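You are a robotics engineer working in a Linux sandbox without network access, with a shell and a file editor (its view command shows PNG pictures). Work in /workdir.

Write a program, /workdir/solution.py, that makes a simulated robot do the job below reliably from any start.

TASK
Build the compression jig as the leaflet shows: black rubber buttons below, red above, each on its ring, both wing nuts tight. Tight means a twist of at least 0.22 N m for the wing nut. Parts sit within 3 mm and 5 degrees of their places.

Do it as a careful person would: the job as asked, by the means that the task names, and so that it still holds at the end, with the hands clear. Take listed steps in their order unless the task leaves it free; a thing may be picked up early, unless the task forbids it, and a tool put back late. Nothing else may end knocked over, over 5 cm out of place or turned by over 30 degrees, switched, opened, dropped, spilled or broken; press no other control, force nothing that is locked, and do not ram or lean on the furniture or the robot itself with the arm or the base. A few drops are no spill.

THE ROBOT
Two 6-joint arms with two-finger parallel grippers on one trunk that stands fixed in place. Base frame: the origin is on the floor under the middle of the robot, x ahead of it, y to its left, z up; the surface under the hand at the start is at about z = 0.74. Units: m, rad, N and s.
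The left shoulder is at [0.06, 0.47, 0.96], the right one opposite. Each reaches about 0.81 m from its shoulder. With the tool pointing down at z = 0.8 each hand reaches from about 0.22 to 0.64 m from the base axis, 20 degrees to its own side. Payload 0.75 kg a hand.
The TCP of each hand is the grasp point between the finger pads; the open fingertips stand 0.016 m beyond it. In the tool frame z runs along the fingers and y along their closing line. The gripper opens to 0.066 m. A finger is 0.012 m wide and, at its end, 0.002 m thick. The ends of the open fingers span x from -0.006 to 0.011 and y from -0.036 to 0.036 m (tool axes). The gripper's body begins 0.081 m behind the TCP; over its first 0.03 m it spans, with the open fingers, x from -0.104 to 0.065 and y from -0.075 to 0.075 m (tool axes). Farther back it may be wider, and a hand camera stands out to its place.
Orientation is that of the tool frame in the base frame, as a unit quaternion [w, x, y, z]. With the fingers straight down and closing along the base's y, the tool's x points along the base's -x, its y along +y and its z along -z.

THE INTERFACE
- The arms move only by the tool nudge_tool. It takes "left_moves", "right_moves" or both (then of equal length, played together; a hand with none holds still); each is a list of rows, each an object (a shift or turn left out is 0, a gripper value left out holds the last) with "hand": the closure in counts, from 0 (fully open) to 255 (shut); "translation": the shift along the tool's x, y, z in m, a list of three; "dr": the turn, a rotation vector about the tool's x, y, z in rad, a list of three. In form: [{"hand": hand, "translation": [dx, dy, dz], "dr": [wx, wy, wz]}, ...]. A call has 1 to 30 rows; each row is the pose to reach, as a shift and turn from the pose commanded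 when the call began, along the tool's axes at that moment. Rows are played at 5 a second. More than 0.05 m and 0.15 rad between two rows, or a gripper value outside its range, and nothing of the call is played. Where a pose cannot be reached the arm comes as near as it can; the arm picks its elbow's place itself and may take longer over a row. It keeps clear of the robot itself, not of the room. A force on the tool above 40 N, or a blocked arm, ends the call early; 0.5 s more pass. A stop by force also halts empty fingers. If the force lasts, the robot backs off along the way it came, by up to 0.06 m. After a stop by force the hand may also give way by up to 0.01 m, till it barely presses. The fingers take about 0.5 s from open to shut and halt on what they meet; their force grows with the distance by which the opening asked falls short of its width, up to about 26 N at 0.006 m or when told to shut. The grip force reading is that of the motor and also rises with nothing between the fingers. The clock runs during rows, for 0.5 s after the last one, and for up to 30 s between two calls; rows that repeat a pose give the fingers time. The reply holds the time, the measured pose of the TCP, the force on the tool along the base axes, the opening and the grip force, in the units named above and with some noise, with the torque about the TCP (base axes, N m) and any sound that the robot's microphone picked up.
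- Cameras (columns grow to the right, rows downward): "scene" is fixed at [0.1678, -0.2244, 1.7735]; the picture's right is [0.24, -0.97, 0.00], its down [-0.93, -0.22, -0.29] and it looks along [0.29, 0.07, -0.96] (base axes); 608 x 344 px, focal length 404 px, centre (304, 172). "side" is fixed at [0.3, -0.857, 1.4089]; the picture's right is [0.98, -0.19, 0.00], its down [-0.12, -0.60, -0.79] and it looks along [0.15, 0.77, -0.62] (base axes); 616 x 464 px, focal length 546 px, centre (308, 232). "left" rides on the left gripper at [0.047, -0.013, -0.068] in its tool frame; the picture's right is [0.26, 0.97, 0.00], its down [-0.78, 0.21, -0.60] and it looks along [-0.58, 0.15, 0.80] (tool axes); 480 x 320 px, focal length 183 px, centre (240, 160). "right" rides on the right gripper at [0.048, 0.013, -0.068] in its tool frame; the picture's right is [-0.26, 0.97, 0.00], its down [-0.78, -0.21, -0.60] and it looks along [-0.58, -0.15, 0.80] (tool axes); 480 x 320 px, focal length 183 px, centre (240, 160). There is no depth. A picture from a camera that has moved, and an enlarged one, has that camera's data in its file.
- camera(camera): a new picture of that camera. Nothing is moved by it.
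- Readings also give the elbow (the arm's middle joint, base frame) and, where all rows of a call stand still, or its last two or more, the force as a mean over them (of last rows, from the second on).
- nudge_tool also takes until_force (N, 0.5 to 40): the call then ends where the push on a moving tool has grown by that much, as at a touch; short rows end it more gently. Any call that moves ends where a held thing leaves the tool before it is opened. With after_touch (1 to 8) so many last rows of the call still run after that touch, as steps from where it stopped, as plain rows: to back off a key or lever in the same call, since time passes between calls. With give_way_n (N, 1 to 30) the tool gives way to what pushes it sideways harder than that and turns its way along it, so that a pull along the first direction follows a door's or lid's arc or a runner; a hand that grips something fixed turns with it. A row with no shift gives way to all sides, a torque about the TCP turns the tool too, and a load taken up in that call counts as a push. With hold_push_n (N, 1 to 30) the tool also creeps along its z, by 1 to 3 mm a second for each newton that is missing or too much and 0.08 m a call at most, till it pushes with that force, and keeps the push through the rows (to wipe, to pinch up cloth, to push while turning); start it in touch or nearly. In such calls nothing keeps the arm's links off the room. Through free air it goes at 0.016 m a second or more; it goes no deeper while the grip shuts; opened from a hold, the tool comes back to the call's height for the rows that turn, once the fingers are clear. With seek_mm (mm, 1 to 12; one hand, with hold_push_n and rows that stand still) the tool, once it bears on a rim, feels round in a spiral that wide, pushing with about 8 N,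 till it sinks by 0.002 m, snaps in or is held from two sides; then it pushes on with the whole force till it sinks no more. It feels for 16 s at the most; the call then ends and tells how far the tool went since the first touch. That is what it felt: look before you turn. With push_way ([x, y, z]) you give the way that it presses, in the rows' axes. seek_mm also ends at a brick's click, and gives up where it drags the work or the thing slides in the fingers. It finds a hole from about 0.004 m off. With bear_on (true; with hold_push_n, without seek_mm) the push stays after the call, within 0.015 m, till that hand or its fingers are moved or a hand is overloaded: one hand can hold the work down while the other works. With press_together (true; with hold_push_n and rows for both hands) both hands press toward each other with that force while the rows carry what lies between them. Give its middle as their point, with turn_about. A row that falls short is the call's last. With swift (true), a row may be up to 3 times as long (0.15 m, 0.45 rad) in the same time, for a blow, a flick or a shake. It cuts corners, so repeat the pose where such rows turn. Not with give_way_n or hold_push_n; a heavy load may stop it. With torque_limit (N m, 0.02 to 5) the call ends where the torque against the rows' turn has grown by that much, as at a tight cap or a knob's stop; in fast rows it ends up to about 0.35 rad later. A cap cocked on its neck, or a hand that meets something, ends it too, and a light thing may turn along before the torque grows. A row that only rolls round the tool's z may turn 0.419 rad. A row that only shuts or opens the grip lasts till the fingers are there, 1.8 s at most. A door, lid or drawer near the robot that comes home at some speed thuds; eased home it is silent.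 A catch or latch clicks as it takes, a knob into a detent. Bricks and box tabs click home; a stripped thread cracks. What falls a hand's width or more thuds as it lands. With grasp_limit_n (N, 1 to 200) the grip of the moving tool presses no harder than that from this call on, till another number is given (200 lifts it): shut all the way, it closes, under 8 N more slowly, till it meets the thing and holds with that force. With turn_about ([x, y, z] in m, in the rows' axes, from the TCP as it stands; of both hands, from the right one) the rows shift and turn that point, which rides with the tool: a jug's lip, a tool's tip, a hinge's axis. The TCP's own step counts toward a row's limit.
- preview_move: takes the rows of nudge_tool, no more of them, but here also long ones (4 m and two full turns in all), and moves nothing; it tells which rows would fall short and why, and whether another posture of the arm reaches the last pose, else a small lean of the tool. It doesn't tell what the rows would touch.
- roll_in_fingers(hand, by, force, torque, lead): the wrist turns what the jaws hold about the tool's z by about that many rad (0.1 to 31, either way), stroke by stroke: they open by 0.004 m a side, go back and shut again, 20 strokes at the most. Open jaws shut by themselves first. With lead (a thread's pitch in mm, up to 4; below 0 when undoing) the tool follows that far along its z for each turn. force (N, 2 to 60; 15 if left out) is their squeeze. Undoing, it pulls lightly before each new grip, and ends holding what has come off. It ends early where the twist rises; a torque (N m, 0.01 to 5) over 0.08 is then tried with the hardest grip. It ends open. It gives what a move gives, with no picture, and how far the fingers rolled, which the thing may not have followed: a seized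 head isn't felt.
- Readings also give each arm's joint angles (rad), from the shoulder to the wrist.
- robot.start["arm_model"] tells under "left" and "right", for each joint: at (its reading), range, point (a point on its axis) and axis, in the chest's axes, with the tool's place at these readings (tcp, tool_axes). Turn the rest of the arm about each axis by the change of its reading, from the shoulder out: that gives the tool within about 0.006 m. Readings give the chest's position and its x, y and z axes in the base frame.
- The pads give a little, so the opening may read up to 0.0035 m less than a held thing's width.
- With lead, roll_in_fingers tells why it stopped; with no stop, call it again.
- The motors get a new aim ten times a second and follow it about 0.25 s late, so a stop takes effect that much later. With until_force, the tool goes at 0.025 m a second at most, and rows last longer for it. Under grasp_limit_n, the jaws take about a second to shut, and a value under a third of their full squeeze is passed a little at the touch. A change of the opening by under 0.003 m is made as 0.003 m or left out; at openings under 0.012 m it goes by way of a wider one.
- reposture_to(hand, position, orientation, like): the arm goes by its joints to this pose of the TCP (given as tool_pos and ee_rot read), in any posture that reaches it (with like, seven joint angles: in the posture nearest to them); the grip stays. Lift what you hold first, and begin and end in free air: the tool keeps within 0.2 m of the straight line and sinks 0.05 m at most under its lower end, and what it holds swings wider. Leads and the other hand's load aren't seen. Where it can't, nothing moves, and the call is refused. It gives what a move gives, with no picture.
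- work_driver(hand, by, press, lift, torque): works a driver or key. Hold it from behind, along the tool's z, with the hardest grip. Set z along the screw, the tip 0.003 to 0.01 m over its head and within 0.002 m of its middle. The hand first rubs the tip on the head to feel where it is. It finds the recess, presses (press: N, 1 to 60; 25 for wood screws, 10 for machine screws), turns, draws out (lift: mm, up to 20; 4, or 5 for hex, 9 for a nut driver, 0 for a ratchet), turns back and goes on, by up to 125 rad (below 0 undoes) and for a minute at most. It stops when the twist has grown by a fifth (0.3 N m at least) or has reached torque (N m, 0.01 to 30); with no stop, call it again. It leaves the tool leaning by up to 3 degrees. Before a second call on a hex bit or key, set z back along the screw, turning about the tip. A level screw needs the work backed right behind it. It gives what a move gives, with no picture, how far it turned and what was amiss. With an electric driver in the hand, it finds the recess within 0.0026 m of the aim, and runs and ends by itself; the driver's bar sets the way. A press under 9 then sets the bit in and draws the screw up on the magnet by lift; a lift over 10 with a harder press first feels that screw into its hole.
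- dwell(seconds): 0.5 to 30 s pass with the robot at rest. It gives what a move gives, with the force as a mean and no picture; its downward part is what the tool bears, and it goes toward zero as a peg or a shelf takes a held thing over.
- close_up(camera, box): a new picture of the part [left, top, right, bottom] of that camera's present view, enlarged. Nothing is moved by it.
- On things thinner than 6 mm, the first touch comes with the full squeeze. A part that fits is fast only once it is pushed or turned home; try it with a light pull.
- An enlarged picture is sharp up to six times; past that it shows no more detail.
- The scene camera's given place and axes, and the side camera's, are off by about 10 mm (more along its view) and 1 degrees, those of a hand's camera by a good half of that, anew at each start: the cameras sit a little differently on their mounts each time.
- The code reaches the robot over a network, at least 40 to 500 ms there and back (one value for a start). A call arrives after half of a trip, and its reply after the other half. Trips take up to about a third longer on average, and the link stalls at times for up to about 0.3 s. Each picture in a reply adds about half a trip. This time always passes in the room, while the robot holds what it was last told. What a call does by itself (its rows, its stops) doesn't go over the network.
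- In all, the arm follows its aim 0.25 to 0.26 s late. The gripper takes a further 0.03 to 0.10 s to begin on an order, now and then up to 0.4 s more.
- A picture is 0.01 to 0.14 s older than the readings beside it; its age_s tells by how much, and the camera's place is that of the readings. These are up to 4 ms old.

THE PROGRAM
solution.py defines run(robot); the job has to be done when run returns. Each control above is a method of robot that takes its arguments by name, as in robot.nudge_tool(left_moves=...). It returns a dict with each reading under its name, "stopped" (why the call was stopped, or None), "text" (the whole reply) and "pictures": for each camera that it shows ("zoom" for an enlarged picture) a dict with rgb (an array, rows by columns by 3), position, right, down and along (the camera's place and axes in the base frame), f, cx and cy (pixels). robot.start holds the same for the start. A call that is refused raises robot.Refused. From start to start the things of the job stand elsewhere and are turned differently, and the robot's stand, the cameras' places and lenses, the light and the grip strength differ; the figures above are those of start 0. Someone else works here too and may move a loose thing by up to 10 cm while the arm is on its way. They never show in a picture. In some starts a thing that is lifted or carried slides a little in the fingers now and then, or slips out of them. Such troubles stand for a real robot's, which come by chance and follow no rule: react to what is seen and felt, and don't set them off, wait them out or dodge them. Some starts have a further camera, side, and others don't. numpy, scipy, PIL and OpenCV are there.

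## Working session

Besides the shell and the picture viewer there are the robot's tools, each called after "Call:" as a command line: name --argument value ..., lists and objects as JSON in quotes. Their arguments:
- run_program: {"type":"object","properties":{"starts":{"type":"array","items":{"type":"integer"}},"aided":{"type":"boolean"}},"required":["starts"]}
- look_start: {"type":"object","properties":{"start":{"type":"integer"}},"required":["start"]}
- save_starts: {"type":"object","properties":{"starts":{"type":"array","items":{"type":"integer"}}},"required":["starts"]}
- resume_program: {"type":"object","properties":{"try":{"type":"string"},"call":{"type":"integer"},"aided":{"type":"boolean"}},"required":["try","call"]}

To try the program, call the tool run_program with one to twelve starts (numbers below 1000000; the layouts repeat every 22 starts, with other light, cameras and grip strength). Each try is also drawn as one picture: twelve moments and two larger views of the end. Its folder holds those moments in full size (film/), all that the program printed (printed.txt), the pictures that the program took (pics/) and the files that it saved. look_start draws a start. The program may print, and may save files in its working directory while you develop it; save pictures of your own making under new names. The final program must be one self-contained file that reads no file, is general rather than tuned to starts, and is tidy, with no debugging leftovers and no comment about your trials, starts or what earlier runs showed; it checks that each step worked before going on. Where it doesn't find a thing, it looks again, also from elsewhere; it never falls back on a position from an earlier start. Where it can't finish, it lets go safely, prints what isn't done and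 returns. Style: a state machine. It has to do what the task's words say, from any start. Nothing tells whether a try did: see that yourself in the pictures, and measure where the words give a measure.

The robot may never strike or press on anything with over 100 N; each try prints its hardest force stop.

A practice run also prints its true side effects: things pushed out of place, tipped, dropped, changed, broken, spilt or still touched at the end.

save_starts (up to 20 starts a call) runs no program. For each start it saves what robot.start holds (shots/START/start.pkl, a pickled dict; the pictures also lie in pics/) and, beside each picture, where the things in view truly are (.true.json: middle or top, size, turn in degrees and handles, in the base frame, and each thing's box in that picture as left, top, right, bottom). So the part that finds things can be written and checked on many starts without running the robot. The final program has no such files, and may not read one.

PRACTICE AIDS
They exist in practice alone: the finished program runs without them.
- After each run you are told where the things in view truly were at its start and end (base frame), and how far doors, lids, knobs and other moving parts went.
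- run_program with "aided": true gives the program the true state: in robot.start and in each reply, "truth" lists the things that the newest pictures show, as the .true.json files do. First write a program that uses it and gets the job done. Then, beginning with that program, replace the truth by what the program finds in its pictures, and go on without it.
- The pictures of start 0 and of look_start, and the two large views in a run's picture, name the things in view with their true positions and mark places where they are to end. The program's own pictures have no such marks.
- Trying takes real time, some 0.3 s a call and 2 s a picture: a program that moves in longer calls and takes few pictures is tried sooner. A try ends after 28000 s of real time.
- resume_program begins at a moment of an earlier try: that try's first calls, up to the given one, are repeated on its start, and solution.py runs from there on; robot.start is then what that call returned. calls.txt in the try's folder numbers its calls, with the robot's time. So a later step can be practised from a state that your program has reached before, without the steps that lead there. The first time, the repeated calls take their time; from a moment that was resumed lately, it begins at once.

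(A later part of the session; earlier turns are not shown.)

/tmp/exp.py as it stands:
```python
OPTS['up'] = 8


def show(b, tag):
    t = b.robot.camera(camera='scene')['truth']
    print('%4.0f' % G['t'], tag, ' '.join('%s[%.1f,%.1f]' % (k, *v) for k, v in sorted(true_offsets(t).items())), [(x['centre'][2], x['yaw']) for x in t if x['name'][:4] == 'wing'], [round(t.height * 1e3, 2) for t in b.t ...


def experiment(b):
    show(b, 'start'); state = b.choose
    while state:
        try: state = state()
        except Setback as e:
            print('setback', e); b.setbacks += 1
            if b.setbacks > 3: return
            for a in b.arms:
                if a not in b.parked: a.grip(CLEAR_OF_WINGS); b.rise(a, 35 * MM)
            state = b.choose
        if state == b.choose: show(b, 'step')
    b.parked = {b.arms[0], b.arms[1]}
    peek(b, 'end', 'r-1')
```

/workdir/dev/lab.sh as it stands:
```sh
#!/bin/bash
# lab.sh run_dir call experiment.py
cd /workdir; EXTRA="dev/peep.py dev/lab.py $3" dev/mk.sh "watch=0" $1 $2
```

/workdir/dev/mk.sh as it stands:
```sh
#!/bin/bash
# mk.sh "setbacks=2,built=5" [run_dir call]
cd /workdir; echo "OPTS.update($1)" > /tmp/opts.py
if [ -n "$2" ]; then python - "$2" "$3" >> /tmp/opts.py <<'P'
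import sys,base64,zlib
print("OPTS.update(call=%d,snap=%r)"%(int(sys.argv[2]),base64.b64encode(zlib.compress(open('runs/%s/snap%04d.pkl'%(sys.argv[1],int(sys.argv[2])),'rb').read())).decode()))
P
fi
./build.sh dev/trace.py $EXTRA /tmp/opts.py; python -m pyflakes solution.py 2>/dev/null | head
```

```bash
cd /workdir && cat src/20_arm.py
```

```text
# ---------------------------------------------------------------- the arms

UPPER_ARM, ELBOW_BEND, FOREARM, HAND_LENGTH = 0.30585, 0.19596, 0.300, 0.19975
LEAST_BEND = 0.16
FLANGE = spin(1, PI / 2)
DOWN = np.diag([-1.0, 1.0, -1.0])
JOINT_LOW = np.array([-2.9, -1.7, 0.12, -2.9, 0.20, -2.95])
JOINT_HIGH = np.array([2.9, 1.21, 2.9, 2.9, 2.10, 2.95])
WRIST, SHORT_REACH = [3, 4, 5], [1, 3, 4, 5]
FULL_OPENING = 0.066
FINGERTIP = np.array([3.4, 0, 15.05]) * MM
NOMINAL_MOUNT = {
    "left": pose([47.6 * MM, -12.6 * MM, -68.5 * MM],
                 proper([[.2563, -.7759, -.5765], [.9666, .2059, .1526], [0, -.5963, .8027]])),
    "right": pose([47.4 * MM, 12.7 * MM, -67.4 * MM],
                  proper([[-.2563, -.7757, -.5767], [.9666, -.2056, -.1530], [0, -.5967, .8025]]))}


class Chain:
    """Kinematics of one arm; joint vectors and poses may be stacks."""

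    def __init__(self, side):
        self.sign = 1 if side == "right" else -1
        self.shoulder = np.array([0.06, -0.47 * self.sign, 0.96])

    def links(self, q):
        """Elbow, wrist centre and tool pose."""
        q, s = np.asarray(q, float), self.sign
        heading = spin(2, s * q[..., 0])
        elbow = self.shoulder + UPPER_ARM * (heading @ spin(1, q[..., 1] + ELBOW_BEND))[..., 2]
        forearm = heading @ spin(1, q[..., 1] + q[..., 2] - PI / 2)
        wrist = elbow + FOREARM * forearm[..., 0]
        R = forearm @ spin(0, s * q[..., 3]) @ spin(1, q[..., 4]) @ spin(0, s * q[..., 5]) @ FLANGE
        return elbow, wrist, pose(wrist + HAND_LENGTH * R[..., 2], R)

    def forward(self, q):
        return self.links(q)[2]

    def inverse(self, T):
        """Joints for a tool pose, elbow up; for a pose out of reach, those that come nearest."""
        s = self.sign
        w = T[..., :3, 3] - HAND_LENGTH * T[..., :3, 2] - self.shoulder
        d = norm(w, axis=-1)
        heading = np.arctan2(w[..., 1], w[..., 0])
        rise = np.arcsin(w[..., 2] / d)
        d = np.minimum(d, (UPPER_ARM + FOREARM) * np.cos(LEAST_BEND / 2 - 0.005))
        upper = np.arccos(np.clip((UPPER_ARM ** 2 + d * d - FOREARM ** 2) / (2 * UPPER_ARM * d), -1, 1))
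        lower = np.arccos(np.clip((FOREARM ** 2 + d * d - UPPER_ARM ** 2) / (2 * FOREARM * d), -1, 1))
        lift, pitch = PI / 2 - rise - upper - ELBOW_BEND, lower - rise
        M = np.swapaxes(spin(2, heading) @ spin(1, pitch), -1, -2) @ T[..., :3, :3] @ FLANGE.T
        return np.stack([s * heading, lift, pitch + PI / 2 - lift,
                         s * np.arctan2(M[..., 1, 0], -M[..., 2, 0]),
                         np.arccos(np.clip(M[..., 0, 0], -1, 1)),
                         s * np.arctan2(M[..., 0, 1], M[..., 0, 2])], -1)

    def weight_torques(self, q, payload):
        """Roughly the torque (N m) that gravity puts on each joint."""
        elbow, wrist, tool = self.links(q + np.vstack([np.zeros(6), 1e-5 * np.eye(6)]))
        hand = tool[:, 2] @ [-0.01, 0, -0.12, 1]
        energy = 9.81 * (0.85 * elbow[:, 2] + 0.44 * wrist[:, 2] + 0.72 * hand + payload * tool[:, 2, 3])
        return (energy[0] - energy[1:]) / 1e-5


class Slack:
    """Learns how far each soft joint rests from its aim: offset, sag under load and friction."""

    def __init__(self):
        self.state = np.array([[0, 0, 6], [0, 2.6, 15], [0, 3.8, 7.5], [0, 24, 3], [0, 14, 2], [0, 0, 3]]) * 1e-3
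        spread = np.array([[2, 0, 3], [3, 1, 5], [3, 1, 3], [3, 20, 2], [3, 20, 2], [3, 0, 2]]) * 1e-3
        self.covariance = np.array([np.diag(s ** 2) for s in spread])

    @staticmethod
    def terms(torques, way):
        return np.c_[np.ones(6), torques, -way]

    def lag(self, torques, way):
        return (self.state * self.terms(torques, way)).sum(1)

    def learn(self, torques, way, lag, joints, drift):
        for j, h in zip(np.flatnonzero(joints), self.terms(torques, way)[joints]):
            P = self.covariance[j] + np.diag([drift ** 2, 1e-9, 1e-8])
            gain = P @ h / (h @ P @ h + 0.002 ** 2)
            self.state[j] += gain * np.clip(lag[j] - h @ self.state[j], -0.012, 0.012)
            self.covariance[j] = P - np.outer(gain, h @ P)


class Arm:
    """One arm. Its public poses and joints are true ones: readings plus calibrated offsets."""

    def __init__(self, robot, side):
        self.robot, self.side, self.chain, self.slack = robot, side, Chain(side), Slack()
        self.offsets = np.zeros(6)
        self.mount = NOMINAL_MOUNT[side].copy()
        self.opening, self.payload, self.free_twists = FULL_OPENING, 0.0, [0.15]
        self.wide = robot.camera(camera=side)["pictures"][side]
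        self.take(robot.start)
        self.aim = self.read.copy()
        self.aim_known = False

    # readings

    def take(self, reply):
        """Fuses the coarse joint readings with the finer reading of the tool's place."""
        self.reply = reply
        w, x, y, z = self.reading("ee_rot")
        tool = pose(self.reading("tool_pos"), Rotation.from_quat([x, y, z, w]).as_matrix())
        joints = self.reading("joint angles")[[0, 1, 3, 4, 5, 6]]
        weights = np.array([5, 5, 5, 1, 1, 1])
        miss, J = jacobian(lambda q: difference(self.chain.forward(q), tool) * weights, joints)
        self.read = joints - np.linalg.solve(J.T @ J + np.eye(6), J.T @ miss)

    def reading(self, name):
        return np.array(self.reply[f"{self.side}_{name}"], float)

    @property
    def q(self):
        return self.read + self.offsets

    @property
    def tool(self):
        return self.chain.forward(self.q)

    @property
    def width(self):
        return float(self.reading("grip_width"))

    def reaches(self, q, margin=0.0):
        read = q - self.offsets
        stretched = q[..., 2] < ELBOW_BEND + LEAST_BEND + margin
        return ((read > JOINT_LOW) & (read < JOINT_HIGH)).all(-1) & ~stretched

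    # motion

    def play(self, aims, opening=None, **options):
        """Sends joint aims as rows; returns why the robot stopped early, if it did."""
        if opening is not None:
            self.opening = float(np.clip(opening, 0, FULL_OPENING))
        counts = int(round(255 * (1 - self.opening / FULL_OPENING)))
        for first in range(0, len(aims), 30):
            batch = np.array(aims[first:first + 30])
            steps = inv(self.chain.forward(self.aim)) @ self.chain.forward(batch)
            rows = [{"translation": S[:3, 3].tolist(), "dr": rot_log(S[:3, :3]).tolist(), "hand": counts}
                    for S in steps]
            self.take(self.robot.nudge_tool(**{f"{self.side}_moves": rows}, **options))
            self.aim = batch[-1]
            if self.reply["stopped"]:
                self.aim, self.aim_known = self.read.copy(), False
                return self.reply["stopped"]
        return None

    def aim_for(self, read, way=np.zeros(6)):
        """The aim under which the joints come to these readings when they move that way."""
        return read - self.slack.lag(self.chain.weight_torques(read, self.payload), way)

    def spaced(self, waypoints, pace, turn):
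        """Joint rows from here through the waypoints, eased at both ends."""
        knots = np.vstack([self.q, waypoints])
        dense = np.vstack([np.linspace(a, b, 8, endpoint=False) for a, b in zip(knots, knots[1:])] + [knots[-1]])
        tools = self.chain.forward(dense)
        shifts = norm(np.diff(tools[:, :3, 3], axis=0), axis=1)
        turns = norm(rot_log(np.swapaxes(tools[:-1, :3, :3], 1, 2) @ tools[1:, :3, :3]), axis=1)
        length = np.r_[0, np.cumsum(np.maximum(shifts / pace, turns / turn) + 1e-9)]
        count = int(length[-1] + 0.6) + 1
        steps = np.ones(count)
        steps[-1] = 0.4
        marks = np.cumsum(steps) / steps.sum() * length[-1]
        return np.array([np.interp(marks, length, dense[:, j]) for j in range(6)]).T

    def follow(self, waypoints, pace=0.03, turn=0.11, opening=None, free=True, relax=True, **options):
        """Moves through joint waypoints, leading each joint by its sag and friction."""
        start = self.read
        path = self.spaced(waypoints, pace, turn) - self.offsets
        way, aims = np.zeros(6), []
        for before, after in zip(np.vstack([start, path]), path):
            way = np.where(abs(after - before) > 1e-4, np.sign(after - before), way)
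            if not aims:
                aims.append(self.aim_for(before, 0.7 * way))
            aims.append(self.aim_for(after, way))
        push = aims[-1]
        aims.append(push)
        if relax:
            aims.append(self.aim_for(path[-1]))
        known = self.aim_known
        if turn > 0.12:
            options["swift"] = True
        stopped = self.play(self.bridged(aims, turn + 0.03), opening, **options)
        blocked = (self.tool - self.chain.forward(path[-1] + self.offsets))[2, 3] > 5 * MM and self.tool[2, 3] < 0.84
        if free and not stopped and not blocked:
            last = path[-1] - np.vstack([start, path])[max(len(path) - 3, 0)]
            moved = (last * way > 0.002) & ((self.read - start) * way > 0.001) | (last * way > 0.01)
            if known:
                drift = 0.0004 + 0.002 * min(norm(self.read - start), 1)
                self.slack.learn(self.chain.weight_torques(path[-1], self.payload), way, self.read - push, moved, drift)
            else:
                self.aim = self.aim + (self.read - path[-1]) * moved
        return stopped

    def bridged(self, aims, turn):
        """The aims, with rows added wherever a step would be too long for the robot."""
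        rows, before = [], self.aim
        for aim in aims:
            step = difference(self.chain.forward(aim), self.chain.forward(before))
            count = int(max(norm(step[:3]) / 0.046, norm(step[3:]) / turn)) + 1
            rows += list(np.linspace(before, aim, count + 1)[1:])
            before = aim
        return rows

    def line(self, goal, start=None):
        """Joint waypoints for a straight move of the tool."""
        start = self.tool if start is None else start
        step = difference(goal, start)
        count = int(max(norm(step[:3]) / 0.02, norm(step[3:]) / 0.2)) + 1
        return self.chain.inverse(np.array([twisted(start, step * k / count) for k in range(1, count + 1)]))

    def move(self, goal, **options):
        path = self.line(goal)
        if norm(difference(self.chain.forward(self.limited(path[-1])), goal)[:3]) > 12 * MM:
            raise Setback(f"the {self.side} arm cannot reach its goal")
        self.go(self.limited(path), **options)

    def limited(self, q):
        """The joints q, unwound to the side where the arm is now and kept within their ranges."""
        path = np.unwrap(np.vstack([self.q, q]), axis=0)[1:].reshape(np.shape(q))
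        return np.clip(path - self.offsets, JOINT_LOW - 0.08, JOINT_HIGH + 0.08 * (np.arange(6) != 1)) + self.offsets

    def go(self, waypoints, **options):
        """Like follow, for moves that nothing should stop."""
        stopped = self.follow(waypoints, **options)
        if stopped:
            raise Setback(f"the {self.side} arm was stopped: {stopped}")

    def travel(self, goal, relief, cloud, margin, **options):
        """Goes along a line in joint space, raised so that a cloud of points on the hand clears the relief."""
        if not self.aim_known:
            self.repose(self.q)
        end = self.chain.inverse(goal)
        line = np.linspace(self.q, end, int(abs(end - self.q).max() / 0.03) + 3)
        tools = self.chain.forward(line)
        points = carry(tools, cloud)
        clear = relief.clearance(points, coarse=True)
        near_ends = [max(clear[k], 4 * MM) + norm(points - points[k], axis=-1).max(1) / 3 for k in (0, -1)]
        lift = np.maximum(np.minimum(margin, np.minimum(*near_ends)) - clear, 0)
        way = np.r_[0, np.cumsum(norm(np.diff(points, axis=0), axis=-1).max(1))]
        lift = (lift - np.maximum(abs(way - way[:, None]) - 25 * MM, 0)).max(1)
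        lift = np.minimum(np.maximum.accumulate(lift), np.maximum.accumulate(lift[::-1])[::-1])
        raised = line + wrap(self.chain.inverse(shifted(tools, lift[:, None] * UP)) - line)
        self.go(self.limited(np.vstack([raised, end])), **options)

    def repose(self, q):
        """Goes to the joints q by the robot's own move, after which the aim is known exactly."""
        aim = self.aim_for(q - self.offsets)
        T = self.chain.forward(aim)
        x, y, z, w = Rotation.from_matrix(T[:3, :3]).as_quat().tolist()
        self.take(self.robot.reposture_to(hand=self.side, position=T[:3, 3].tolist(), orientation=[w, x, y, z],
                                          like=np.insert(aim, 2, 0).tolist()))
        self.aim, self.aim_known = aim, not self.reply["stopped"]

    def miss(self, goal, point, q=None):
        """How far a point of the tool is from where the goal puts it, and the turn that is left."""
        tool = self.chain.forward(self.q if q is None else q)
        return difference(tool @ pose(point), goal @ pose(point))

    def nudge(self, goal, point, joints, **options):
        """A small move with few joints: the sticky ones stay, at the price of a little lean."""
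        weights = np.array([1, 1, 0.3, 0.004, 0.004, 0.07])
        q, chosen = self.q.copy(), np.eye(6)[joints]
        for _ in range(2):
            miss, J = jacobian(lambda x: self.miss(goal, point, q + x @ chosen) * weights, np.zeros(len(joints)))
            q -= np.linalg.solve(J.T @ J + 1e-7 * np.eye(len(joints)), J.T @ miss) @ chosen
        self.go([self.limited(q)], **options)

    def settle(self, goal, point=FINGERTIP, within=0.5 * MM, height=1.5 * MM, tries=6, **options):
        """Brings a point of the tool to where the goal puts it; the wrist does the last bit."""
        for _ in range(tries):
            miss = self.miss(goal, point)
            if norm(miss[:2]) > 3 * MM or norm(miss[3:5]) > 1.5 * DEG:
                self.move(goal, **options)
            elif abs(miss[2]) > height:
                self.nudge(goal, point, SHORT_REACH, **options)
            elif norm(miss[:2]) > within or abs(miss[5]) > within / 0.1:
                self.nudge(shifted(goal, UP * miss[2]), point, WRIST, **options)
            else:
                break

    def roll(self, angle):
        """Turns the hand clockwise, seen from behind, with the last joint alone."""
        angles = np.linspace(0, self.chain.sign * angle, int(abs(angle) / 0.33) + 2)[1:]
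        stopped = self.play(self.aim + np.outer(angles, np.eye(6)[5]), swift=True)
        if stopped:
            raise Setback(f"the {self.side} hand was stopped: {stopped}")

    def grip(self, opening, rows=3, **options):
        self.play([self.aim] * rows, opening, **options)
        return self.width

    def shut(self, force):
        """Shuts the fingers with this force, and returns their opening once they have come to rest."""
        width = self.grip(0, 1, grasp_limit_n=force)
        for _ in range(4):
            if width - self.grip(0, 1) < 0.4 * MM:
                break
            width = self.width
        return self.width

    # pictures

    def look(self, point, radius, tool=None):
        """A picture from the hand camera, enlarged round a ball, in the frame where the tool has this pose."""
        tool = self.tool if tool is None else tool
        box = zoom_box(self.wide, carry(inv(tool @ self.mount), point), radius)
        picture = self.robot.close_up(camera=self.side, box=box)["pictures"]["zoom"]
        return View(picture, tool @ self.mount, [(finger_shapes(self.width)[1], tool)])
```

```bash
cd /workdir && cat src/40_parts.py src/50_survey.py
```

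```text
# ---------------------------------------------------------------- the parts (sizes in mm)

TABLE, BOARD_TOP = 0.740, 0.752
BASE_TOP = BOARD_TOP + 12 * MM
STUD_X, STUD_TOP, RING_X = 70, 65, 36
STUDS, RINGS = (-STUD_X, STUD_X), (-RING_X, 0, RING_X)
THREAD_PITCH, HUB_HEIGHT = 1.25 * MM, 10
WING = np.array([[6, -8.7], [14.7, -6], [20, 1], [18.9, 8.5], [12.3, 8.5], [6.2, -1]])
BOARD_HALF = np.array([160, 350]) * MM
BEAM_FRONT, PEG_HEIGHT = 0.195, 8 * MM


def wing(side):
    return Block(*[np.c_[side * WING[:, 0], [y] * 6, WING[:, 1]] for y in (-1.85, 1.85)])


SHAPES = {
    "base": Shape([Block.box(189, 69.5, -11.9, 0)] + [Drum(3.95, 0, STUD_TOP - 1.1, x) for x in STUDS],
                  [((x, 0, 0), 15.6, 1) for x in RINGS] + [((x, 0, STUD_TOP), 3, 0) for x in STUDS]),
    "stud": Shape([Drum(3.95, -12, -1.1)], [((0, 0, 0), 3, 0)]),
    "plate": Shape([Block.box(169.3, 49.5, -4, 4)],
                   [((x, 0, 4), 15.6, 1) for x in RINGS] + [((x, 0, 4), 4.7, 0) for x in STUDS]),
    "spacer": Shape([Drum(10.9, -4.8, 4.8, bore=4.9)]),
    "washer": Shape([Drum(11.5, -2, 2, bore=4.4)]),
    "black": Shape([Drum(14.4, -6, 6)]),
    "red": Shape([Drum(14.4, -6, 6)]),
    "nut": Shape([Drum(8, -HUB_HEIGHT, 0, bore=4.4), wing(1), wing(-1)]),
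    "board": Shape([Block.box(*2 * BOARD_HALF / MM, -12, 0)]),
    "rim": Shape([Block.box(2, 160, -12, 0.7, middle=-0.7)]),
    "risers": Shape([Block.box(160, 44, -10, 0)]),
    "peg": Shape([Drum(9, -PEG_HEIGHT / MM, 0)]),
    "leaflet": Shape([Block.box(140 - x, 440, 0, 2.3 * x + 9, middle=70 + x / 2) for x in range(0, 124, 4)]),
    "beam": Shape([Block.box(2 * BEAM_FRONT / MM, 1220, 0, 850)])}
BOARD_RIM = Shape([], lines=SHAPES["board"].solids[0].lines[4:8])
RIM_LINES = [Shape([], lines=[np.array([[0, -60, z], [0, 60, z]]) * MM for z in levels]) for levels in ((0,), (0, -12))]
STANDS = {"plate": "risers", "washer": "peg"}

# The leaflet's steps: the part, where along the base it goes, and how high its underside then is.
LAYERS = (("spacer", STUDS, 0), ("black", RINGS, 0), ("plate", (0,), 12.5),
          ("spacer", STUDS, 20.5), ("red", RINGS, 20.5), ("plate", (0,), 33),
          ("washer", STUDS, 41), ("nut", STUDS, 45))
BUTTONS = ("black", "red")


class Thing:
    """Something on the bench, or, with its pose given in the base's frame, a seat of the jig."""

    def __init__(self, kind, T):
        self.kind, self.shape, self.pose = kind, SHAPES[kind], T

    @property
    def place(self):
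        return self.pose[:3, 3]

    @property
    def corners(self):
        return carry(self.pose, self.shape.corners)


def laid(kind, R, place, level):
    """The pose with the orientation R in which a part touches a level surface at this place."""
    return pose([place[0], place[1], level - (SHAPES[kind].corners @ R[2]).min()], R)


def leaflet_seats():
    return [Thing(kind, laid(kind, np.eye(3), (x * MM, 0), level * MM)) for kind, row, level in LAYERS for x in row]


class Relief:
    """Height maps of some things, a millimetre to the cell: a fine one, and a coarse one with wide margins."""

    CORNER, SIZE = np.array([-0.1, -0.9]), np.array([1200, 1800])

    def __init__(self, things):
        self.fine, self.coarse = np.full((2, *self.SIZE), TABLE, np.float32)
        solids = [carry(thing.pose, solid.corners) for thing in things for solid in thing.shape.solids]
        for corners in sorted(solids, key=lambda corners: corners[:, 2].max()):
            hull = cv2.convexHull(self.cells(corners)[:, ::-1].astype(np.int32))
            for heights, margin in ((self.fine, 1), (self.coarse, 8)):
                cv2.fillConvexPoly(heights, hull, corners[:, 2].max())
                cv2.polylines(heights, [hull], True, corners[:, 2].max(), 2 * margin)

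    def cells(self, points):
        return np.clip(((points[..., :2] - self.CORNER) / MM + 0.5).astype(int), 0, self.SIZE - 1)

    def under(self, points, coarse=False):
        cells = self.cells(points)
        return (self.coarse if coarse else self.fine)[cells[..., 0], cells[..., 1]].astype(float)

    def clearance(self, points, coarse=False):
        return (points[..., 2] - self.under(points, coarse)).min(-1)


# ---------------------------------------------------------------- finding things

LYING, PROPPED = spin(0, PI / 2), spin(0, 124 * DEG)
FLAT_SPREAD = [6 * MM, 6 * MM, 2 * MM, DEG, DEG, 0.3]
LOOSE_SPREAD = [6 * MM, 6 * MM, 2.5 * MM, 0.25, 0.25, 0.3]
RIM_SPREAD = [4 * MM, 4 * MM, 0.1 * MM, 1e-3, 1e-3, 0.01]

# The least and the most of log(red / green) and log(green / blue) on the parts.
GREY_HUES = (-0.2, -0.25), (0.2, 0.22)
HUES = {"spacer": ((-0.05, 0.37), (0.35, 1.5)), "red": ((0.45, -0.1), (2, 0.5))}


def headings(step, full=360):
    return spin(2, np.arange(0, full, step) * DEG)


def resting_poses(kind, place, ground):
    """The ways in which a part may lie at this place: flat, on its side, or leaning on a step nearby."""
    if kind in ("base", "plate"):
        return [laid(kind, R, place, ground.under(place)) for R in headings(3, 180)]
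    if kind == "nut":
        lying = headings(15) @ LYING
        level = [*headings(15, 180), *lying, *headings(15) @ PROPPED,
                 *lying @ spin(2, 17 * DEG), *lying @ spin(2, -17 * DEG)]
        leaning = lying
    elif kind == "washer":
        level = leaning = [np.eye(3)]
    else:
        level, leaning = [np.eye(3), *headings(15, 180) @ LYING], [np.eye(3)]
    ways = headings(15)[..., 0]
    near, around = ground.under(place + 4 * MM * ways), ground.under(place + 15 * MM * ways)
    heights = {near.min(), near.max()} | ({BOARD_TOP + PEG_HEIGHT} if kind == "washer" else set())
    poses = [laid(kind, R, place, height) for height in heights for R in level]
    if 5 * MM < np.ptp(around):
        if kind == "nut":
            poses += [laid(kind, R @ spin(2, roll * DEG), place, around.min())
                      for R in lying for roll in (-75, -48, 48, 75)]
            poses += [laid(kind, R @ spin(1, dip * DEG) @ spin(0, tilt * DEG), place, around.min() + 4 * MM)
                      for R in headings(20) for dip, tilt in ((30, 0), (150, 0), (150, 40), (150, -40))]
        downhill = unit((around < around.max() - 5 * MM) @ ways)
        for tilt in (20, 33, 46):
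            for swing in (0,) if kind == "nut" else (-30, -15, 0, 15, 30):
                turn = rot_exp(np.cross(UP, spin(2, swing * DEG) @ downhill) * tilt * DEG)
                poses += [laid(kind, turn @ R, place, around.min()) for R in leaning]
    return poses


def discolouring(view, kind, T, others):
    """By how much a fit is marked down as the picture lacks the part's colour at this pose."""
    corners = SHAPES[kind].solids[0].corners
    points = carry(T, np.vstack([corners.mean(0) + share * (corners - corners.mean(0)) for share in (0.55, 0.8)]))
    pixels = view.pixels(points)
    pixels = pixels[view.inside(pixels) & ~view.hidden(points, others)]
    if not len(pixels):
        return 0.0
    hues = -np.diff(sample(view.log, pixels))
    low, high = HUES.get(kind, GREY_HUES)
    return 0.35 * max(1 - 2 * np.mean(((low < hues) & (hues < high)).all(1)), 0)


def locate(view, kind, place, reach, ground, others=(), reaches=(8, 5, 3, 2)):
    """The merit and the best fit of a part that rests within reach of a place; the fit is None if there is none."""
    fits, room = [(0, 0, None)], [3, 5, 5 if kind == "nut" else 3]
    for _, T in sorted(view.search(SHAPES[kind], resting_poses(kind, place, ground), reach, others),
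                       key=lambda entry: discolouring(view, kind, entry[1], others) - entry[0]):
        stance, corners = np.searchsorted([3 * DEG, 60 * DEG], lean_of(T)), Thing(kind, T).corners
        if room[stance] and np.quantile(ground.under(corners) - corners[:, 2], 0.85) < 6 * MM:
            room[stance] -= 1
            fit = Fit([(view, SHAPES[kind], others)], T, LOOSE_SPREAD if stance else FLAT_SPREAD, reaches=reaches)
            fits.append((fit.trust + 0.04 * (not stance) - discolouring(view, kind, fit.pose, others), len(fits), fit))
    return max(fits)[::2]


def ring_mean(mask, inner, outer):
    """The mean of a mask between two distances (cells) from each cell."""
    distance = np.hypot(*np.mgrid[-outer:outer + 1, -outer:outer + 1])
    kernel = ((distance >= inner) & (distance <= outer)).astype(np.float32)
    return cv2.filter2D(mask.astype(np.float32), -1, kernel / kernel.sum())


class Overview:
    """Several views joined into a map of the board's surroundings, with colours relative to its wood."""

    HALF = np.array([380, 620])

    def __init__(self, views, board):
        self.views, self.board = views, board
        x, y = np.mgrid[-self.HALF[0]:self.HALF[0], -self.HALF[1]:self.HALF[1]] * MM
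        self.points = carry(board, np.stack([x, y, np.full(x.shape, 6 * MM)], -1))
        self.outside = np.maximum(abs(x) - BOARD_HALF[0], abs(y) - BOARD_HALF[1])
        self.source, best = np.full(x.shape, -1), np.zeros(x.shape)
        colours = np.zeros(self.points.shape, np.float32)
        for number, view in enumerate(views):
            pixels = view.pixels(self.points)
            worth = np.minimum(np.minimum(pixels, view.size - pixels).min(-1), 150) / view.pixel_size(board[:3, 3]) ** 2
            worth[self.shadows(view, view.blockers)] = 0
            wood = (worth > 0) & (self.outside < 0)
            if wood.sum() > 5000:
                seen, better = sample(view.log, pixels), worth > best
                colours[better] = seen[better] - np.median(seen[wood][::7], axis=0)
                self.source[better], best[better] = number, worth[better]
        red, yellow, light = colours[..., 0] - colours[..., 1], colours[..., 1] - colours[..., 2], colours.mean(-1)
        grey = (abs(red + 0.04) < 0.16) & (yellow > -0.36)
        dark, steel = grey & (light < -0.5), grey & (yellow < -0.08) & (light > -0.55)
        self.pale = grey & (light > -0.3) & (self.source >= 0)
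        holes = np.minimum(3 * (ring_mean(light, 7, 10) - ring_mean(light, 0, 3)), 0.9) - ring_mean(steel, 14, 18)
        self.masks = {"base": steel, "plate": steel, "nut": steel, "washer": dark, "black": dark,
                      "red": red > 0.3, "spacer": (yellow > 0.1) & (red < 0.25)}
        self.holes = holes * (ring_mean(light, 6, 9).clip(None, 0) > -0.2)
        self.table = self.table_top(np.dstack([red, yellow]))

    def table_top(self, hues):
        """The cells over the table: those hemmed in by the hue that is found round the board."""
        hue = np.median(hues[(self.outside > 5 * MM) & (self.outside < 25 * MM)], axis=0)
        top = (norm(hues - hue, axis=-1) < 0.22) | (self.outside < 25 * MM)
        top = cv2.morphologyEx(top.astype(np.uint8), cv2.MORPH_CLOSE, np.ones((7, 7), np.uint8))
        outline = max(cv2.findContours(top, cv2.RETR_EXTERNAL, cv2.CHAIN_APPROX_SIMPLE)[0], key=cv2.contourArea)
        return cv2.drawContours(np.zeros_like(top), [outline], 0, 1, -1) > 0

    def shadows(self, view, things):
        """The cells that these (shape, pose) cover in a view."""
        covered = np.zeros(self.source.shape, np.uint8)
        for shape, T in things:
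            for solid in shape.solids:
                pixels = view.pixels(carry(T, solid.corners))
                feet = np.array([view.hit(pixel, self.points[0, 0, 2]) for pixel in pixels])
                cells = np.clip(carry(inv(self.board), feet)[:, :2] / MM + self.HALF, -5000, 5000)
                cv2.fillConvexPoly(covered, cv2.convexHull(cells[:, ::-1].astype(np.int32)), 1)
        return cv2.dilate(covered, np.ones((5, 5), np.uint8)) > 0

    def likeness(self, kind, known):
        """How much each cell looks like the middle of such a part, leaving out the things already known."""
        free = self.table.copy()
        for number, view in enumerate(self.views):
            free &= ~(self.shadows(view, known) & (self.source == number))
        mask = self.masks[kind] & free
        if kind in ("base", "plate"):
            return ring_mean(mask, 0, 45) * (self.outside < 30 * MM)
        if kind == "washer":
            return ring_mean(mask, 6, 10) - ring_mean(mask, 0, 3) - 2 * ring_mean(mask, 15, 19)
        if kind == "nut":
            return 1.5 * ring_mean(mask, 0, 15) - 2 * ring_mean(mask, 26, 32)
        if kind == "spacer":
            return np.maximum(ring_mean(mask, 0, 10) - ring_mean(mask, 15, 19), self.holes * free)
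        return ring_mean(mask, 0, 11) - ring_mean(mask, 20, 24)

    def clutter(self, kind, known):
        """A coarse map of the places beside the board where something other than the known things looks like a part."""
        alike = (self.likeness(kind, [(thing.shape, thing.pose) for thing in known]) > 0.1) & (self.outside > 12 * MM)
        return cv2.dilate(alike.astype(np.uint8), np.ones((13, 13), np.uint8))[::4, ::4] > 0

    def find(self, kind, count, known, ground, decoys=(), clutter=None):
        """The count likeliest parts of a kind; known holds the things that they cannot be."""
        others = [(thing.shape, thing.pose) for thing in known]
        likeness, shape, found = self.likeness(kind, others), SHAPES[kind], []
        likeness *= np.interp(self.outside, [20 * MM, 120 * MM], [1, 0.5])
        doubts = np.zeros(likeness.shape) if clutter is None else np.kron(clutter, np.ones((4, 4)))
        likeness *= 1 - 0.6 * doubts
        large = shape.radius > 50 * MM
        for _ in range(count + 3 + min(3 * len(decoys), 9)):
            cell = np.unravel_index(likeness.argmax(), likeness.shape)
            like, view = likeness[cell], self.views[self.source[cell]]
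            if like < 0.1:
                break
            cv2.circle(likeness, (int(cell[1]), int(cell[0])), 40 if large else 20, 0, -1)
            pixel = view.pixels(self.points[cell])
            ray = np.array([view.hit(pixel, level) for level in np.arange(0.82, TABLE, -2 * MM)])
            place = ray[np.argmax(ray[:, 2] - ground.under(ray) < 7 * MM)]
            merit, fit = locate(view, kind, place, 60 * MM if large else 7 * MM, ground, others,
                                reaches=(6, 4, 3, 2) if large else (3, 2, 2))
            if fit and fit.trust > 0.4:
                doubt = 2 * doubts[cell] + sum(norm(fit.pose[:2, 3] - decoy[:2]) < 15 * MM for decoy in decoys)
                found.append((merit + 0.6 * like - 0.3 * doubt, Thing(kind, fit.pose)))
        chosen = []
        for _, thing in sorted(found, key=lambda entry: -entry[0]):
            if all(norm(thing.place - other.place) > (45 if large else 12) * MM for other in chosen):
                chosen.append(thing)
        return chosen[:count]

    def leaflet(self):
        """The leaflet's stand, known by the lower edge of the large pale sheet behind the board."""
        sheet = self.pale & (self.outside > 4 * MM)
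        sheet[:self.HALF[0]] = False
        sheet = cv2.morphologyEx(sheet.astype(np.uint8), cv2.MORPH_OPEN, np.ones((5, 5), np.uint8))
        sheet = cv2.morphologyEx(sheet, cv2.MORPH_CLOSE, np.ones((9, 9), np.uint8))
        outlines = cv2.findContours(sheet, cv2.RETR_EXTERNAL, cv2.CHAIN_APPROX_NONE)[0]
        for outline in sorted(outlines, key=cv2.contourArea, reverse=True)[:3]:
            corners = cv2.approxPolyDP(cv2.convexHull(outline), 6, True)[:, 0, ::-1]
            sides = [(a, b) for a, b in zip(corners, np.roll(corners, 1, 0))
                     if abs(b[1] - a[1]) > 300 and max(a[0], b[0]) < 2 * self.HALF[0] - 10]
            if sides:
                ends = []
                for cell in map(tuple, min(sides, key=lambda side: side[0][0] + side[1][0])):
                    view = self.views[self.source[cell]]
                    ends.append(view.hit(view.pixels(self.points[cell]), TABLE))
                along = ends[1] - ends[0]
                return Thing("leaflet", pose(np.mean(ends, 0), spin(2, -np.arctan(along[0] / along[1]))))
        return Thing("leaflet", self.board @ pose([BOARD_HALF[0] + 20 * MM, 0, TABLE - BOARD_TOP]))


class Bench:
    """What is known of the things on the table, and the fixed camera that surveys them."""

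    def __init__(self, robot):
        self.robot = robot
        self.camera = self.board = self.slab = self.base = None
        self.fixtures, self.loose, self.decoys, self.clutter = [], [], [], {}
        self.seats, self.built = leaflet_seats(), []

    def jig(self):
        """The parts that are on the base already."""
        return [Thing(seat.kind, self.base.pose @ seat.pose) for seat in self.built]

    def furniture(self):
        return [self.slab, Thing("beam", pose()), *self.fixtures]

    def relief(self, without=()):
        return Relief([t for t in self.furniture() + [self.base] + self.jig() + self.loose if t not in without])

    def ground(self):
        """The surfaces that a loose part may rest on, apart from the washers' pegs."""
        return self.relief(without=self.loose + [thing for thing in self.fixtures if thing.kind == "peg"])

    def blockers(self, without=None):
        return [(t.shape, t.pose) for t in [self.base] + self.jig() + self.loose if t is not without]

    def open_seats(self):
        return [seat for seat in self.seats if seat not in self.built]

    def missing(self, kind):
        return sum(seat.kind == kind for seat in self.open_seats())

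    def photograph(self):
        """The fixed camera's whole picture and enlargements that cover the board, which is found at first use."""
        wide = self.robot.camera(camera="scene")["pictures"]["scene"]
        first = self.board is None
        if first:
            camera = pose(wide["position"], proper(np.array([wide["right"], wide["down"], wide["along"]]).T))
            view = View(wide, camera)
            guesses = [pose([0.5, 0, BOARD_TOP], R) for R in spin(2, np.arange(-20, 21, 2) * DEG)]
            board = Fit([(view, BOARD_RIM, ())], view.search(BOARD_RIM, guesses, 0.25)[0][1], [0.03] * 6).pose
        else:
            camera, board = self.camera, self.board.pose
        views = [View(wide, camera)]
        for middle in carry(inv(camera) @ board, [(x, y, 0) for x in (-0.11, 0.11) for y in (-0.3, 0, 0.3)]):
            tile = self.robot.close_up(camera="scene", box=zoom_box(wide, middle, 0.155))
            views.append(View(tile["pictures"]["zoom"], camera))
        if first:
            fit = Fit([(view, BOARD_RIM, ()) for view in views[1:]], board, [0.03] * 6, reaches=(6, 4, 3, 2))
            if fit.support < 0.5:
                raise Setback("the board is not to be seen")
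            self.board = Thing("board", pose([*fit.pose[:2, 3], BOARD_TOP], spin(2, yaw_of(fit.pose))))
            self.camera = self.board.pose @ inv(fit.pose) @ camera
            for view in views:
                view.camera = self.camera
        return views

    def survey(self, load, more_views=()):
        """Finds the base and all the parts that are still loose, except the load of a hand."""
        views = self.photograph() + list(more_views)
        overview, self.slab = Overview(views, self.board.pose), self.board
        first = not self.fixtures
        self.find_base(overview)
        if first:
            self.fixtures.append(overview.leaflet())
        self.loose = []
        for kind in ("plate", "red", "spacer", "washer", "black", "nut"):
            known = self.jig() + self.loose
            if kind in ("plate", "nut"):
                known += [self.base] + [thing for thing in self.fixtures[1:] if kind == "nut"]
            else:
                known = [thing for thing in known if thing.kind != "plate"]
            ground = self.relief(without=self.loose)
            if first and kind in STANDS:
                ground.fine += np.ptp(SHAPES[STANDS[kind]].corners[:, 2])
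            count = self.missing(kind) - bool(load and load.kind == kind)
            found = overview.find(kind, count, known, ground, self.decoys, self.clutter.get(kind))
            if first:
                self.clutter[kind] = overview.clutter(kind, known + found)
            if first and kind in STANDS:
                top = BOARD_TOP + np.ptp(SHAPES[STANDS[kind]].corners[:, 2])
                self.fixtures += [Thing(STANDS[kind], pose([*t.place[:2], top], spin(2, yaw_of(t.pose))))
                                  for t in found]
            self.loose += found

    def find_base(self, overview):
        """Looks for the base where it was, and then all over the board."""
        if self.base:
            stack = [(thing.shape, thing.pose) for thing in self.jig()]
            fit = Fit([(view, self.base.shape, stack) for view in overview.views[1:]], self.base.pose,
                      FLAT_SPREAD, reaches=(4, 3, 2))
            if fit.trust > 0.55:
                self.base.pose = on_board(fit.pose)
                return
        found = overview.find("base", 1, [], Relief([Thing("board", self.board.pose @ pose(R=np.diag([1.3, 1.2, 1])))]))
        if not found:
            raise Setback("the base is not to be seen")
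        base = on_board(found[0].pose)
        if self.base and base[:3, 0] @ self.base.pose[:3, 0] < 0:
            base = base @ pose(R=spin(2, PI))
        self.base = Thing("base", base)

    def see_rim(self, view, place, others):
        """Near an edge, shifts the board's slab to where a hand sees it; returns the edge as a thing that hides."""
        board, self.slab = self.board.pose, self.board
        local = carry(inv(board), place)
        gaps = abs(abs(local[:2]) - BOARD_HALF)
        if gaps.min() > 30 * MM:
            return []
        outward = np.eye(3)[gaps.argmin()] * np.sign(local)
        rim = board @ pose(np.where(outward, outward * np.r_[BOARD_HALF, 0], local * [1, 1, 0]),
                           spin(2, np.arctan2(outward[1], outward[0])))
        edges = RIM_LINES[int(carry(inv(rim), view.eye)[0] > 0)]
        fit = max((Fit([(view, edges, others)], rim @ pose([shift * MM, 0, 0]), RIM_SPREAD, rim)
                   for shift in (0, -3, 3, -6, 6)), key=lambda fit: fit.trust)
        if fit.trust < 0.4:
            return []
        self.slab = Thing("board", fit.pose @ inv(rim) @ board)
        return [(SHAPES["rim"], fit.pose)]

    def register(self, base):
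        """Shifts all that the fixed camera has told, so that the base is where the hands see it."""
        shift = base @ inv(self.base.pose)
        self.camera = shift @ self.camera
        for thing in [self.board, self.base] + self.fixtures + self.loose:
            thing.pose = shift @ thing.pose


def on_board(base):
    """The pose of the base, set exactly level on the board."""
    return pose([base[0, 3], base[1, 3], BASE_TOP], spin(2, yaw_of(base)))
```

```bash
cd /workdir && dev/lab.sh 040_start125 52 /tmp/exp.py && python -c "import solution"
```

```text
2718 solution.py
```

Call:
resume_program --try "032_start125" --call 780 --aided true

```text
start 125: the program ran to its end; ended at 1692 s after 330 calls; force stops 0; side effects: none; picture: runs/044_start125/film.png
truly, at the start (base frame, m): compression jig base middle [0.531, -0.178, 0.79], turned -177.0 degrees; brass spacer middle [0.52, -0.076, 0.757], turned -56.0 degrees; brass spacer middle [0.354, 0.125, 0.757], turned -149.0 degrees; black rubber button middle [0.461, -0.046, 0.758], turned 77.0 degrees; black rubber button middle [0.369, -0.424, 0.758], turned 78.0 degrees; black rubber button middle [0.342, -0.364, 0.758], turned 23.0 degrees; pressure plate middle [0.515, 0.14, 0.766], turned -90.0 degrees; brass spacer middle [0.387, 0.226, 0.757], turned 127.0 degrees; brass spacer middle [0.445, 0.12, 0.757], turned -97.0 degrees; red rubber button middle [0.445, -0.106, 0.758], turned -26.0 degrees; red rubber button middle [0.343, -0.298, 0.758], turned 24.0 degrees; red rubber button middle [0.662, -0.323, 0.754], turned -17.0 degrees; pressure plate middle [0.6, 0.14, 0.766], turned -90.0 degrees; thick washer middle [0.58, -0.25, 0.762], turned -90.0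 degrees; thick washer middle [0.58, -0.31, 0.762], turned -90.0 degrees; wing nut middle [0.48, -0.38, 0.76], turned -145.0 degrees
truly, at the end (base frame, m): compression jig base middle [0.381, -0.066, 0.79], turned 146.0 degrees; pressure plate middle [0.381, -0.066, 0.78], turned -34.0 degrees; pressure plate middle [0.381, -0.066, 0.8], turned -34.0 degrees; thick washer middle [0.44, -0.105, 0.806], turned -100.0 degrees; thick washer middle [0.324, -0.027, 0.806], turned -54.0 degrees; wing nut middle [0.323, -0.027, 0.818], turned -3.0 degrees; wing nut middle [0.439, -0.105, 0.818], turned 25.0 degrees; compression jig kit board middle [0.495, -0.09, 0.752], turned -90.0 degrees
1256 start yaw[147.0,0.0] [(0.826, 13.0), (0.827, -149.0)] [np.float64(53.0), np.float64(53.0)]
1463 step yaw[146.0,0.0] [(0.826, 12.0), (0.819, 62.0)] [np.float64(45.55), np.float64(53.0)]
1660 step yaw[146.0,0.0] [(0.818, -3.0), (0.819, 62.0)] [np.float64(45.55), np.float64(45.06)]
1678 step yaw[146.0,0.0] [(0.818, -3.0), (0.818, 25.0)] [np.float64(45.44), np.float64(45.06)]
the jig is built and both wing nuts are tight
1689 end 0 b+0[0.8,0.6] b+1[0.1,0.2] b-1[-0.6,0.6] r+0[1.7,-2.5] r+1[-0.2,-1.2] r-1[-0.9,-4.4] yaw[146.0,0.0]
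```

```bash
cd /workdir && ls runs/044_start125 | head; grep -v "settled" runs/044_start125/trace.txt | cut -c1-150 | tail -120
```

```text
calls.txt
film
film.png
full.txt
pics
printed.txt
s0006_stack_plate.jpg
s0007_nut_nut.jpg
s0009_nut_nut.jpg
s0016_nut_nut.jpg
1440 #129      roll 18 Tz 0.09 q6 -8 lag 0.011 w15.1 
1441 #130      roll 18 Tz 0.15 q6 9 lag 0.017 w14.9 
1442 #131      roll 18 Tz 0.16 q6 28 lag 0.013 w14.2 
1443 #132      roll 18 Tz 0.18 q6 45 lag 0.016 w14.2 
1443 #133      roll 5 Tz 0.15 q6 50 lag 0.009 w14.2 
1447 #136    nut nut trust0.90 foot 46.0 inbase[-69.8   0.6  55.6] yaw47 h46.09 err[4.2 0.5 0.1] tilt0/0
1452 #139    shut w15.1 miss 
1453 #140      roll 18 Tz 0.16 q6 -134 lag 0.012 w15.1 
1454 #141      roll 18 Tz 0.12 q6 -116 lag 0.013 w15.1 
1455 #142      roll 18 Tz 0.13 q6 -98 lag 0.010 w15.1 
1456 #143      roll 18 Tz 0.07 q6 -80 lag 0.014 w15.1 
1456 #144      roll 18 Tz 0.1 q6 -62 lag 0.011 w15.1 
1457 #145      roll 18 Tz 0.1 q6 -44 lag 0.010 w15.1 
1458 #146      roll 18 Tz 0.15 q6 -25 lag 0.008 w15.1 
1459 #147      roll 18 Tz 0.03 q6 -8 lag 0.010 w14.8 
1460 #148      roll 10 Tz 0.11 q6 3 lag 0.005 w14.2 
1463 #151 CHOOSE
1463 #151 SCREW
1467 #153    stack plate trust0.95 turn -1.3 err[ 4.5 -0.6] yaw0.0
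1467 #154    nut nut trust0.86 foot 51.7 inbase[70.3 -0.2 62.8] yaw-134 h53.00 err[ 4.3  0.  -1.9] tilt0/0
1469 #156    nut nut trust0.87 foot 52.4 inbase[69.9 -1.5 63.3] yaw-135 h53.00 err[ 5.3  0.9 -1.4] tilt0/0
1474 #159    shut w15.1 miss 
1478 #161      roll 180 Tz 0.09 q6 46 lag 0.012 w14.4 
1478 #162      roll 4 Tz 0.17 q6 50 lag 0.004 w14.2 
1482 #165    nut nut trust0.85 foot 51.7 inbase[70.2  0.1 61.6] yaw63 h52.15 err[ 5.1  1.  -1.5] tilt0/0
1490 #170    shut w15.1 miss 
1495 #172      roll 180 Tz 0.08 q6 29 lag 0.007 w14.2 
1496 #173      roll 21 Tz 0.09 q6 50 lag 0.007 w14.2 
1500 #176    nut nut trust0.85 foot 51.7 inbase[69.9  0.2 61.5] yaw-116 h51.23 err[ 5.   0.7 -0.8] tilt0/0
1505 #179    shut w15.1 miss 
1509 #181      roll 180 Tz 0.12 q6 28 lag 0.012 w14.2 
1510 #182      roll 22 Tz 0.15 q6 50 lag 0.009 w14.2 
1514 #185    nut nut trust0.85 foot 50.6 inbase[69.9 -0.3 60.5] yaw64 h50.86 err[ 5.3  0.9 -1.8] tilt0/0
1520 #189    shut w15.1 miss 
1524 #191      roll 180 Tz 0.13 q6 28 lag 0.012 w14.2 
1525 #192      roll 22 Tz 0.08 q6 50 lag 0.010 w14.2 
1529 #195    nut nut trust0.84 foot 50.5 inbase[69.9  0.5 60.4] yaw-116 h50.02 err[ 5.   0.5 -1. ] tilt0/0
1534 #198    shut w15.1 miss 
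1538 #200      roll 180 Tz 0.1 q6 29 lag 0.011 w14.2 
1540 #201      roll 21 Tz 0.11 q6 50 lag 0.009 w14.2 
1544 #204    nut nut trust0.85 foot 49.7 inbase[70.1  0.6 59.7] yaw65 h49.63 err[ 4.7  0.  -1.5] tilt0/0
1549 #207    shut w15.1 miss 
1553 #209      roll 180 Tz 0.13 q6 27 lag 0.016 w14.9 
1554 #210      roll 23 Tz 0.12 q6 50 lag 0.012 w14.2 
1558 #213    nut nut trust0.80 foot 48.9 inbase[70.2 -0.1 58.6] yaw-117 h49.07 err[ 4.6  0.3 -1.6] tilt0/0
1566 #218    shut w15.1 miss 
1570 #220      roll 180 Tz 0.09 q6 29 lag 0.005 w15.1 
1570 #221      roll 21 Tz 0.09 q6 50 lag 0.006 w15.1 
1574 #224    nut nut trust0.82 foot 48.4 inbase[69.5 -0.2 59.2] yaw45 h48.30 err[ 5.1  0.2 -0.4] tilt0/0
1579 #227    shut w15.1 miss 
1583 #229      roll 180 Tz 0.14 q6 47 lag 0.014 w15.1 
1584 #230      roll 3 Tz 0.11 q6 50 lag 0.007 w15.1 
1587 #233    nut nut trust0.86 foot 47.8 inbase[70.1  0.3 57.5] yaw-135 h47.75 err[ 4.9 -0.  -1.4] tilt0/0
1594 #237    shut w15.1 miss 
1598 #239      roll 180 Tz 0.15 q6 47 lag 0.016 w15.1 
1602 #242    nut nut trust0.81 foot 46.8 inbase[70.3  0.2 56.8] yaw47 h47.14 err[ 4.5  1.  -1.4] tilt0/0
1608 #246    shut w15.1 miss 
1608 #247      roll 18 Tz 0.11 q6 -117 lag 0.014 w15.1 
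1609 #248      roll 18 Tz 0.13 q6 -99 lag 0.009 w15.1 
1610 #249      roll 18 Tz 0.08 q6 -80 lag 0.006 w15.1 
1611 #250      roll 18 Tz 0.13 q6 -62 lag 0.008 w15.1 
1612 #251      roll 18 Tz 0.15 q6 -45 lag 0.010 w15.1 
1612 #252      roll 18 Tz 0.17 q6 -27 lag 0.009 w15.1 
1613 #253      roll 18 Tz 0.15 q6 -9 lag 0.012 w15.1 
1614 #254      roll 18 Tz 0.16 q6 9 lag 0.010 w15.1 
1615 #255      roll 18 Tz 0.12 q6 27 lag 0.009 w15.1 
1616 #256      roll 18 Tz 0.13 q6 45 lag 0.014 w15.1 
1616 #257      roll 5 Tz 0.11 q6 50 lag 0.012 w15.1 
1620 #260    nut nut trust0.81 foot 46.7 inbase[69.9 -0.1 57.1] yaw-135 h46.51 err[ 4.7 -0.  -0.4] tilt0/0
1626 #264    shut w15.1 miss 
1627 #265      roll 18 Tz 0.11 q6 -115 lag 0.013 w15.1 
1628 #266      roll 18 Tz 0.07 q6 -97 lag 0.010 w15.1 
1629 #267      roll 18 Tz 0.14 q6 -79 lag 0.010 w15.1 
1630 #268      roll 18 Tz 0.16 q6 -61 lag 0.009 w15.1 
1630 #269      roll 18 Tz 0.18 q6 -43 lag 0.013 w15.1 
1631 #270      roll 18 Tz 0.17 q6 -25 lag 0.012 w15.1 
1632 #271      roll 18 Tz 0.15 q6 -7 lag 0.014 w15.1 
1632 #272      roll 18 Tz 0.18 q6 11 lag 0.013 w15.1 
1633 #273      roll 18 Tz 0.13 q6 29 lag 0.013 w15.1 
1634 #274      roll 18 Tz 0.14 q6 47 lag 0.013 w15.1 
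1638 #277    nut nut trust0.83 foot 46.0 inbase[69.9 -0.1 55.9] yaw48 h45.90 err[ 4.9  0.1 -1. ] tilt0/0
1644 #281    shut w15.1 miss 
1645 #282      roll 18 Tz 0.18 q6 -119 lag 0.013 w15.1 
1646 #283      roll 18 Tz 0.2 q6 -101 lag 0.014 w15.1 
1646 #284      roll 18 Tz 0.17 q6 -83 lag 0.013 w15.1 
1647 #285      roll 18 Tz 0.21 q6 -65 lag 0.017 w15.1 
1648 #286      roll 18 Tz 0.12 q6 -47 lag 0.014 w14.4 
1649 #287      roll 18 Tz 0.23 q6 -29 lag 0.017 w14.2 
1650 #288      roll 18 Tz 0.18 q6 -10 lag 0.011 w14.2 
1650 #289      roll 18 Tz 0.27 q6 7 lag 0.019 w14.2 
1650 #290    stack plate trust0.90 turn 0.5 err[ 3.6 -0.6] yaw0.5
1652 #291      roll 18 Tz 0.34 q6 25 lag 0.023 w14.6 
1652 #292    stack plate trust0.83 turn 0.3 err[ 4.3 -0.4] yaw0.8
1652 #293      roll 18 Tz 0.46 q6 43 lag 0.024 w14.8 
1652 #294    stack plate trust0.91 turn -0.5 err[ 3.7 -0.9] yaw0.3
1654 #295      roll 18 Tz 0.5 q6 61 lag 0.028 w14.8 
1654 #296    stack plate trust0.92 turn 0.3 err[ 4.3 -0.5] yaw0.6
1655 #297      roll 18 Tz 0.51 q6 79 lag 0.025 w16.9 
1655 #298    stack plate trust0.89 turn -0.1 err[ 4.3 -0.5] yaw0.5
1656 #299      roll 18 Tz 0.67 q6 96 lag 0.035 w16.9 
1656 #300    stack plate trust0.91 turn 0.3 err[ 4.9 -0.3] yaw0.8
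1657 #301      roll 6 Tz 0.8 q6 102 lag 0.034 w16.9 
1657 #302    stack plate trust0.93 turn -0.2 err[ 4.9 -0.1] yaw0.6
1660 #305 CHOOSE
1660 #305 SCREW
1663 #307    stack plate trust0.89 turn -0.2 err[4.7 0.3] yaw0.4
1663 #308    nut nut trust0.88 foot 45.4 inbase[-69.4   0.5  55.7] yaw-85 h45.63 err[ 4.   0.7 -1.1] tilt0/0
1665 #310    nut nut trust0.85 foot 45.8 inbase[-69.8   0.8  56.7] yaw-85 h45.63 err[ 4.2  0.4 -0.1] tilt0/0
1670 #313    shut w15.1 miss 
1671 #314      roll 18 Tz 0.07 q6 -0 lag 0.011 w14.6 
1672 #315      roll 18 Tz 0.35 q6 18 lag 0.018 w15.1 
1672 #316    stack plate trust0.88 turn 0.2 err[ 4.5 -0.1] yaw0.5
1673 #317      roll 18 Tz 0.44 q6 36 lag 0.016 w16.7 
1673 #318    stack plate trust0.91 turn -0.3 err[ 4.5 -0.2] yaw0.3
1674 #319      roll 18 Tz 0.58 q6 53 lag 0.027 w16.7 
1674 #320    stack plate trust0.87 turn -0.5 err[ 4.4 -0.3] yaw-0.2
1675 #321      roll 6 Tz 0.61 q6 59 lag 0.027 w16.7 
1675 #322    stack plate trust0.91 turn -0.8 err[4.9 0.2] yaw-1.0
1678 #325 CHOOSE
1678 #325 FINISH
```

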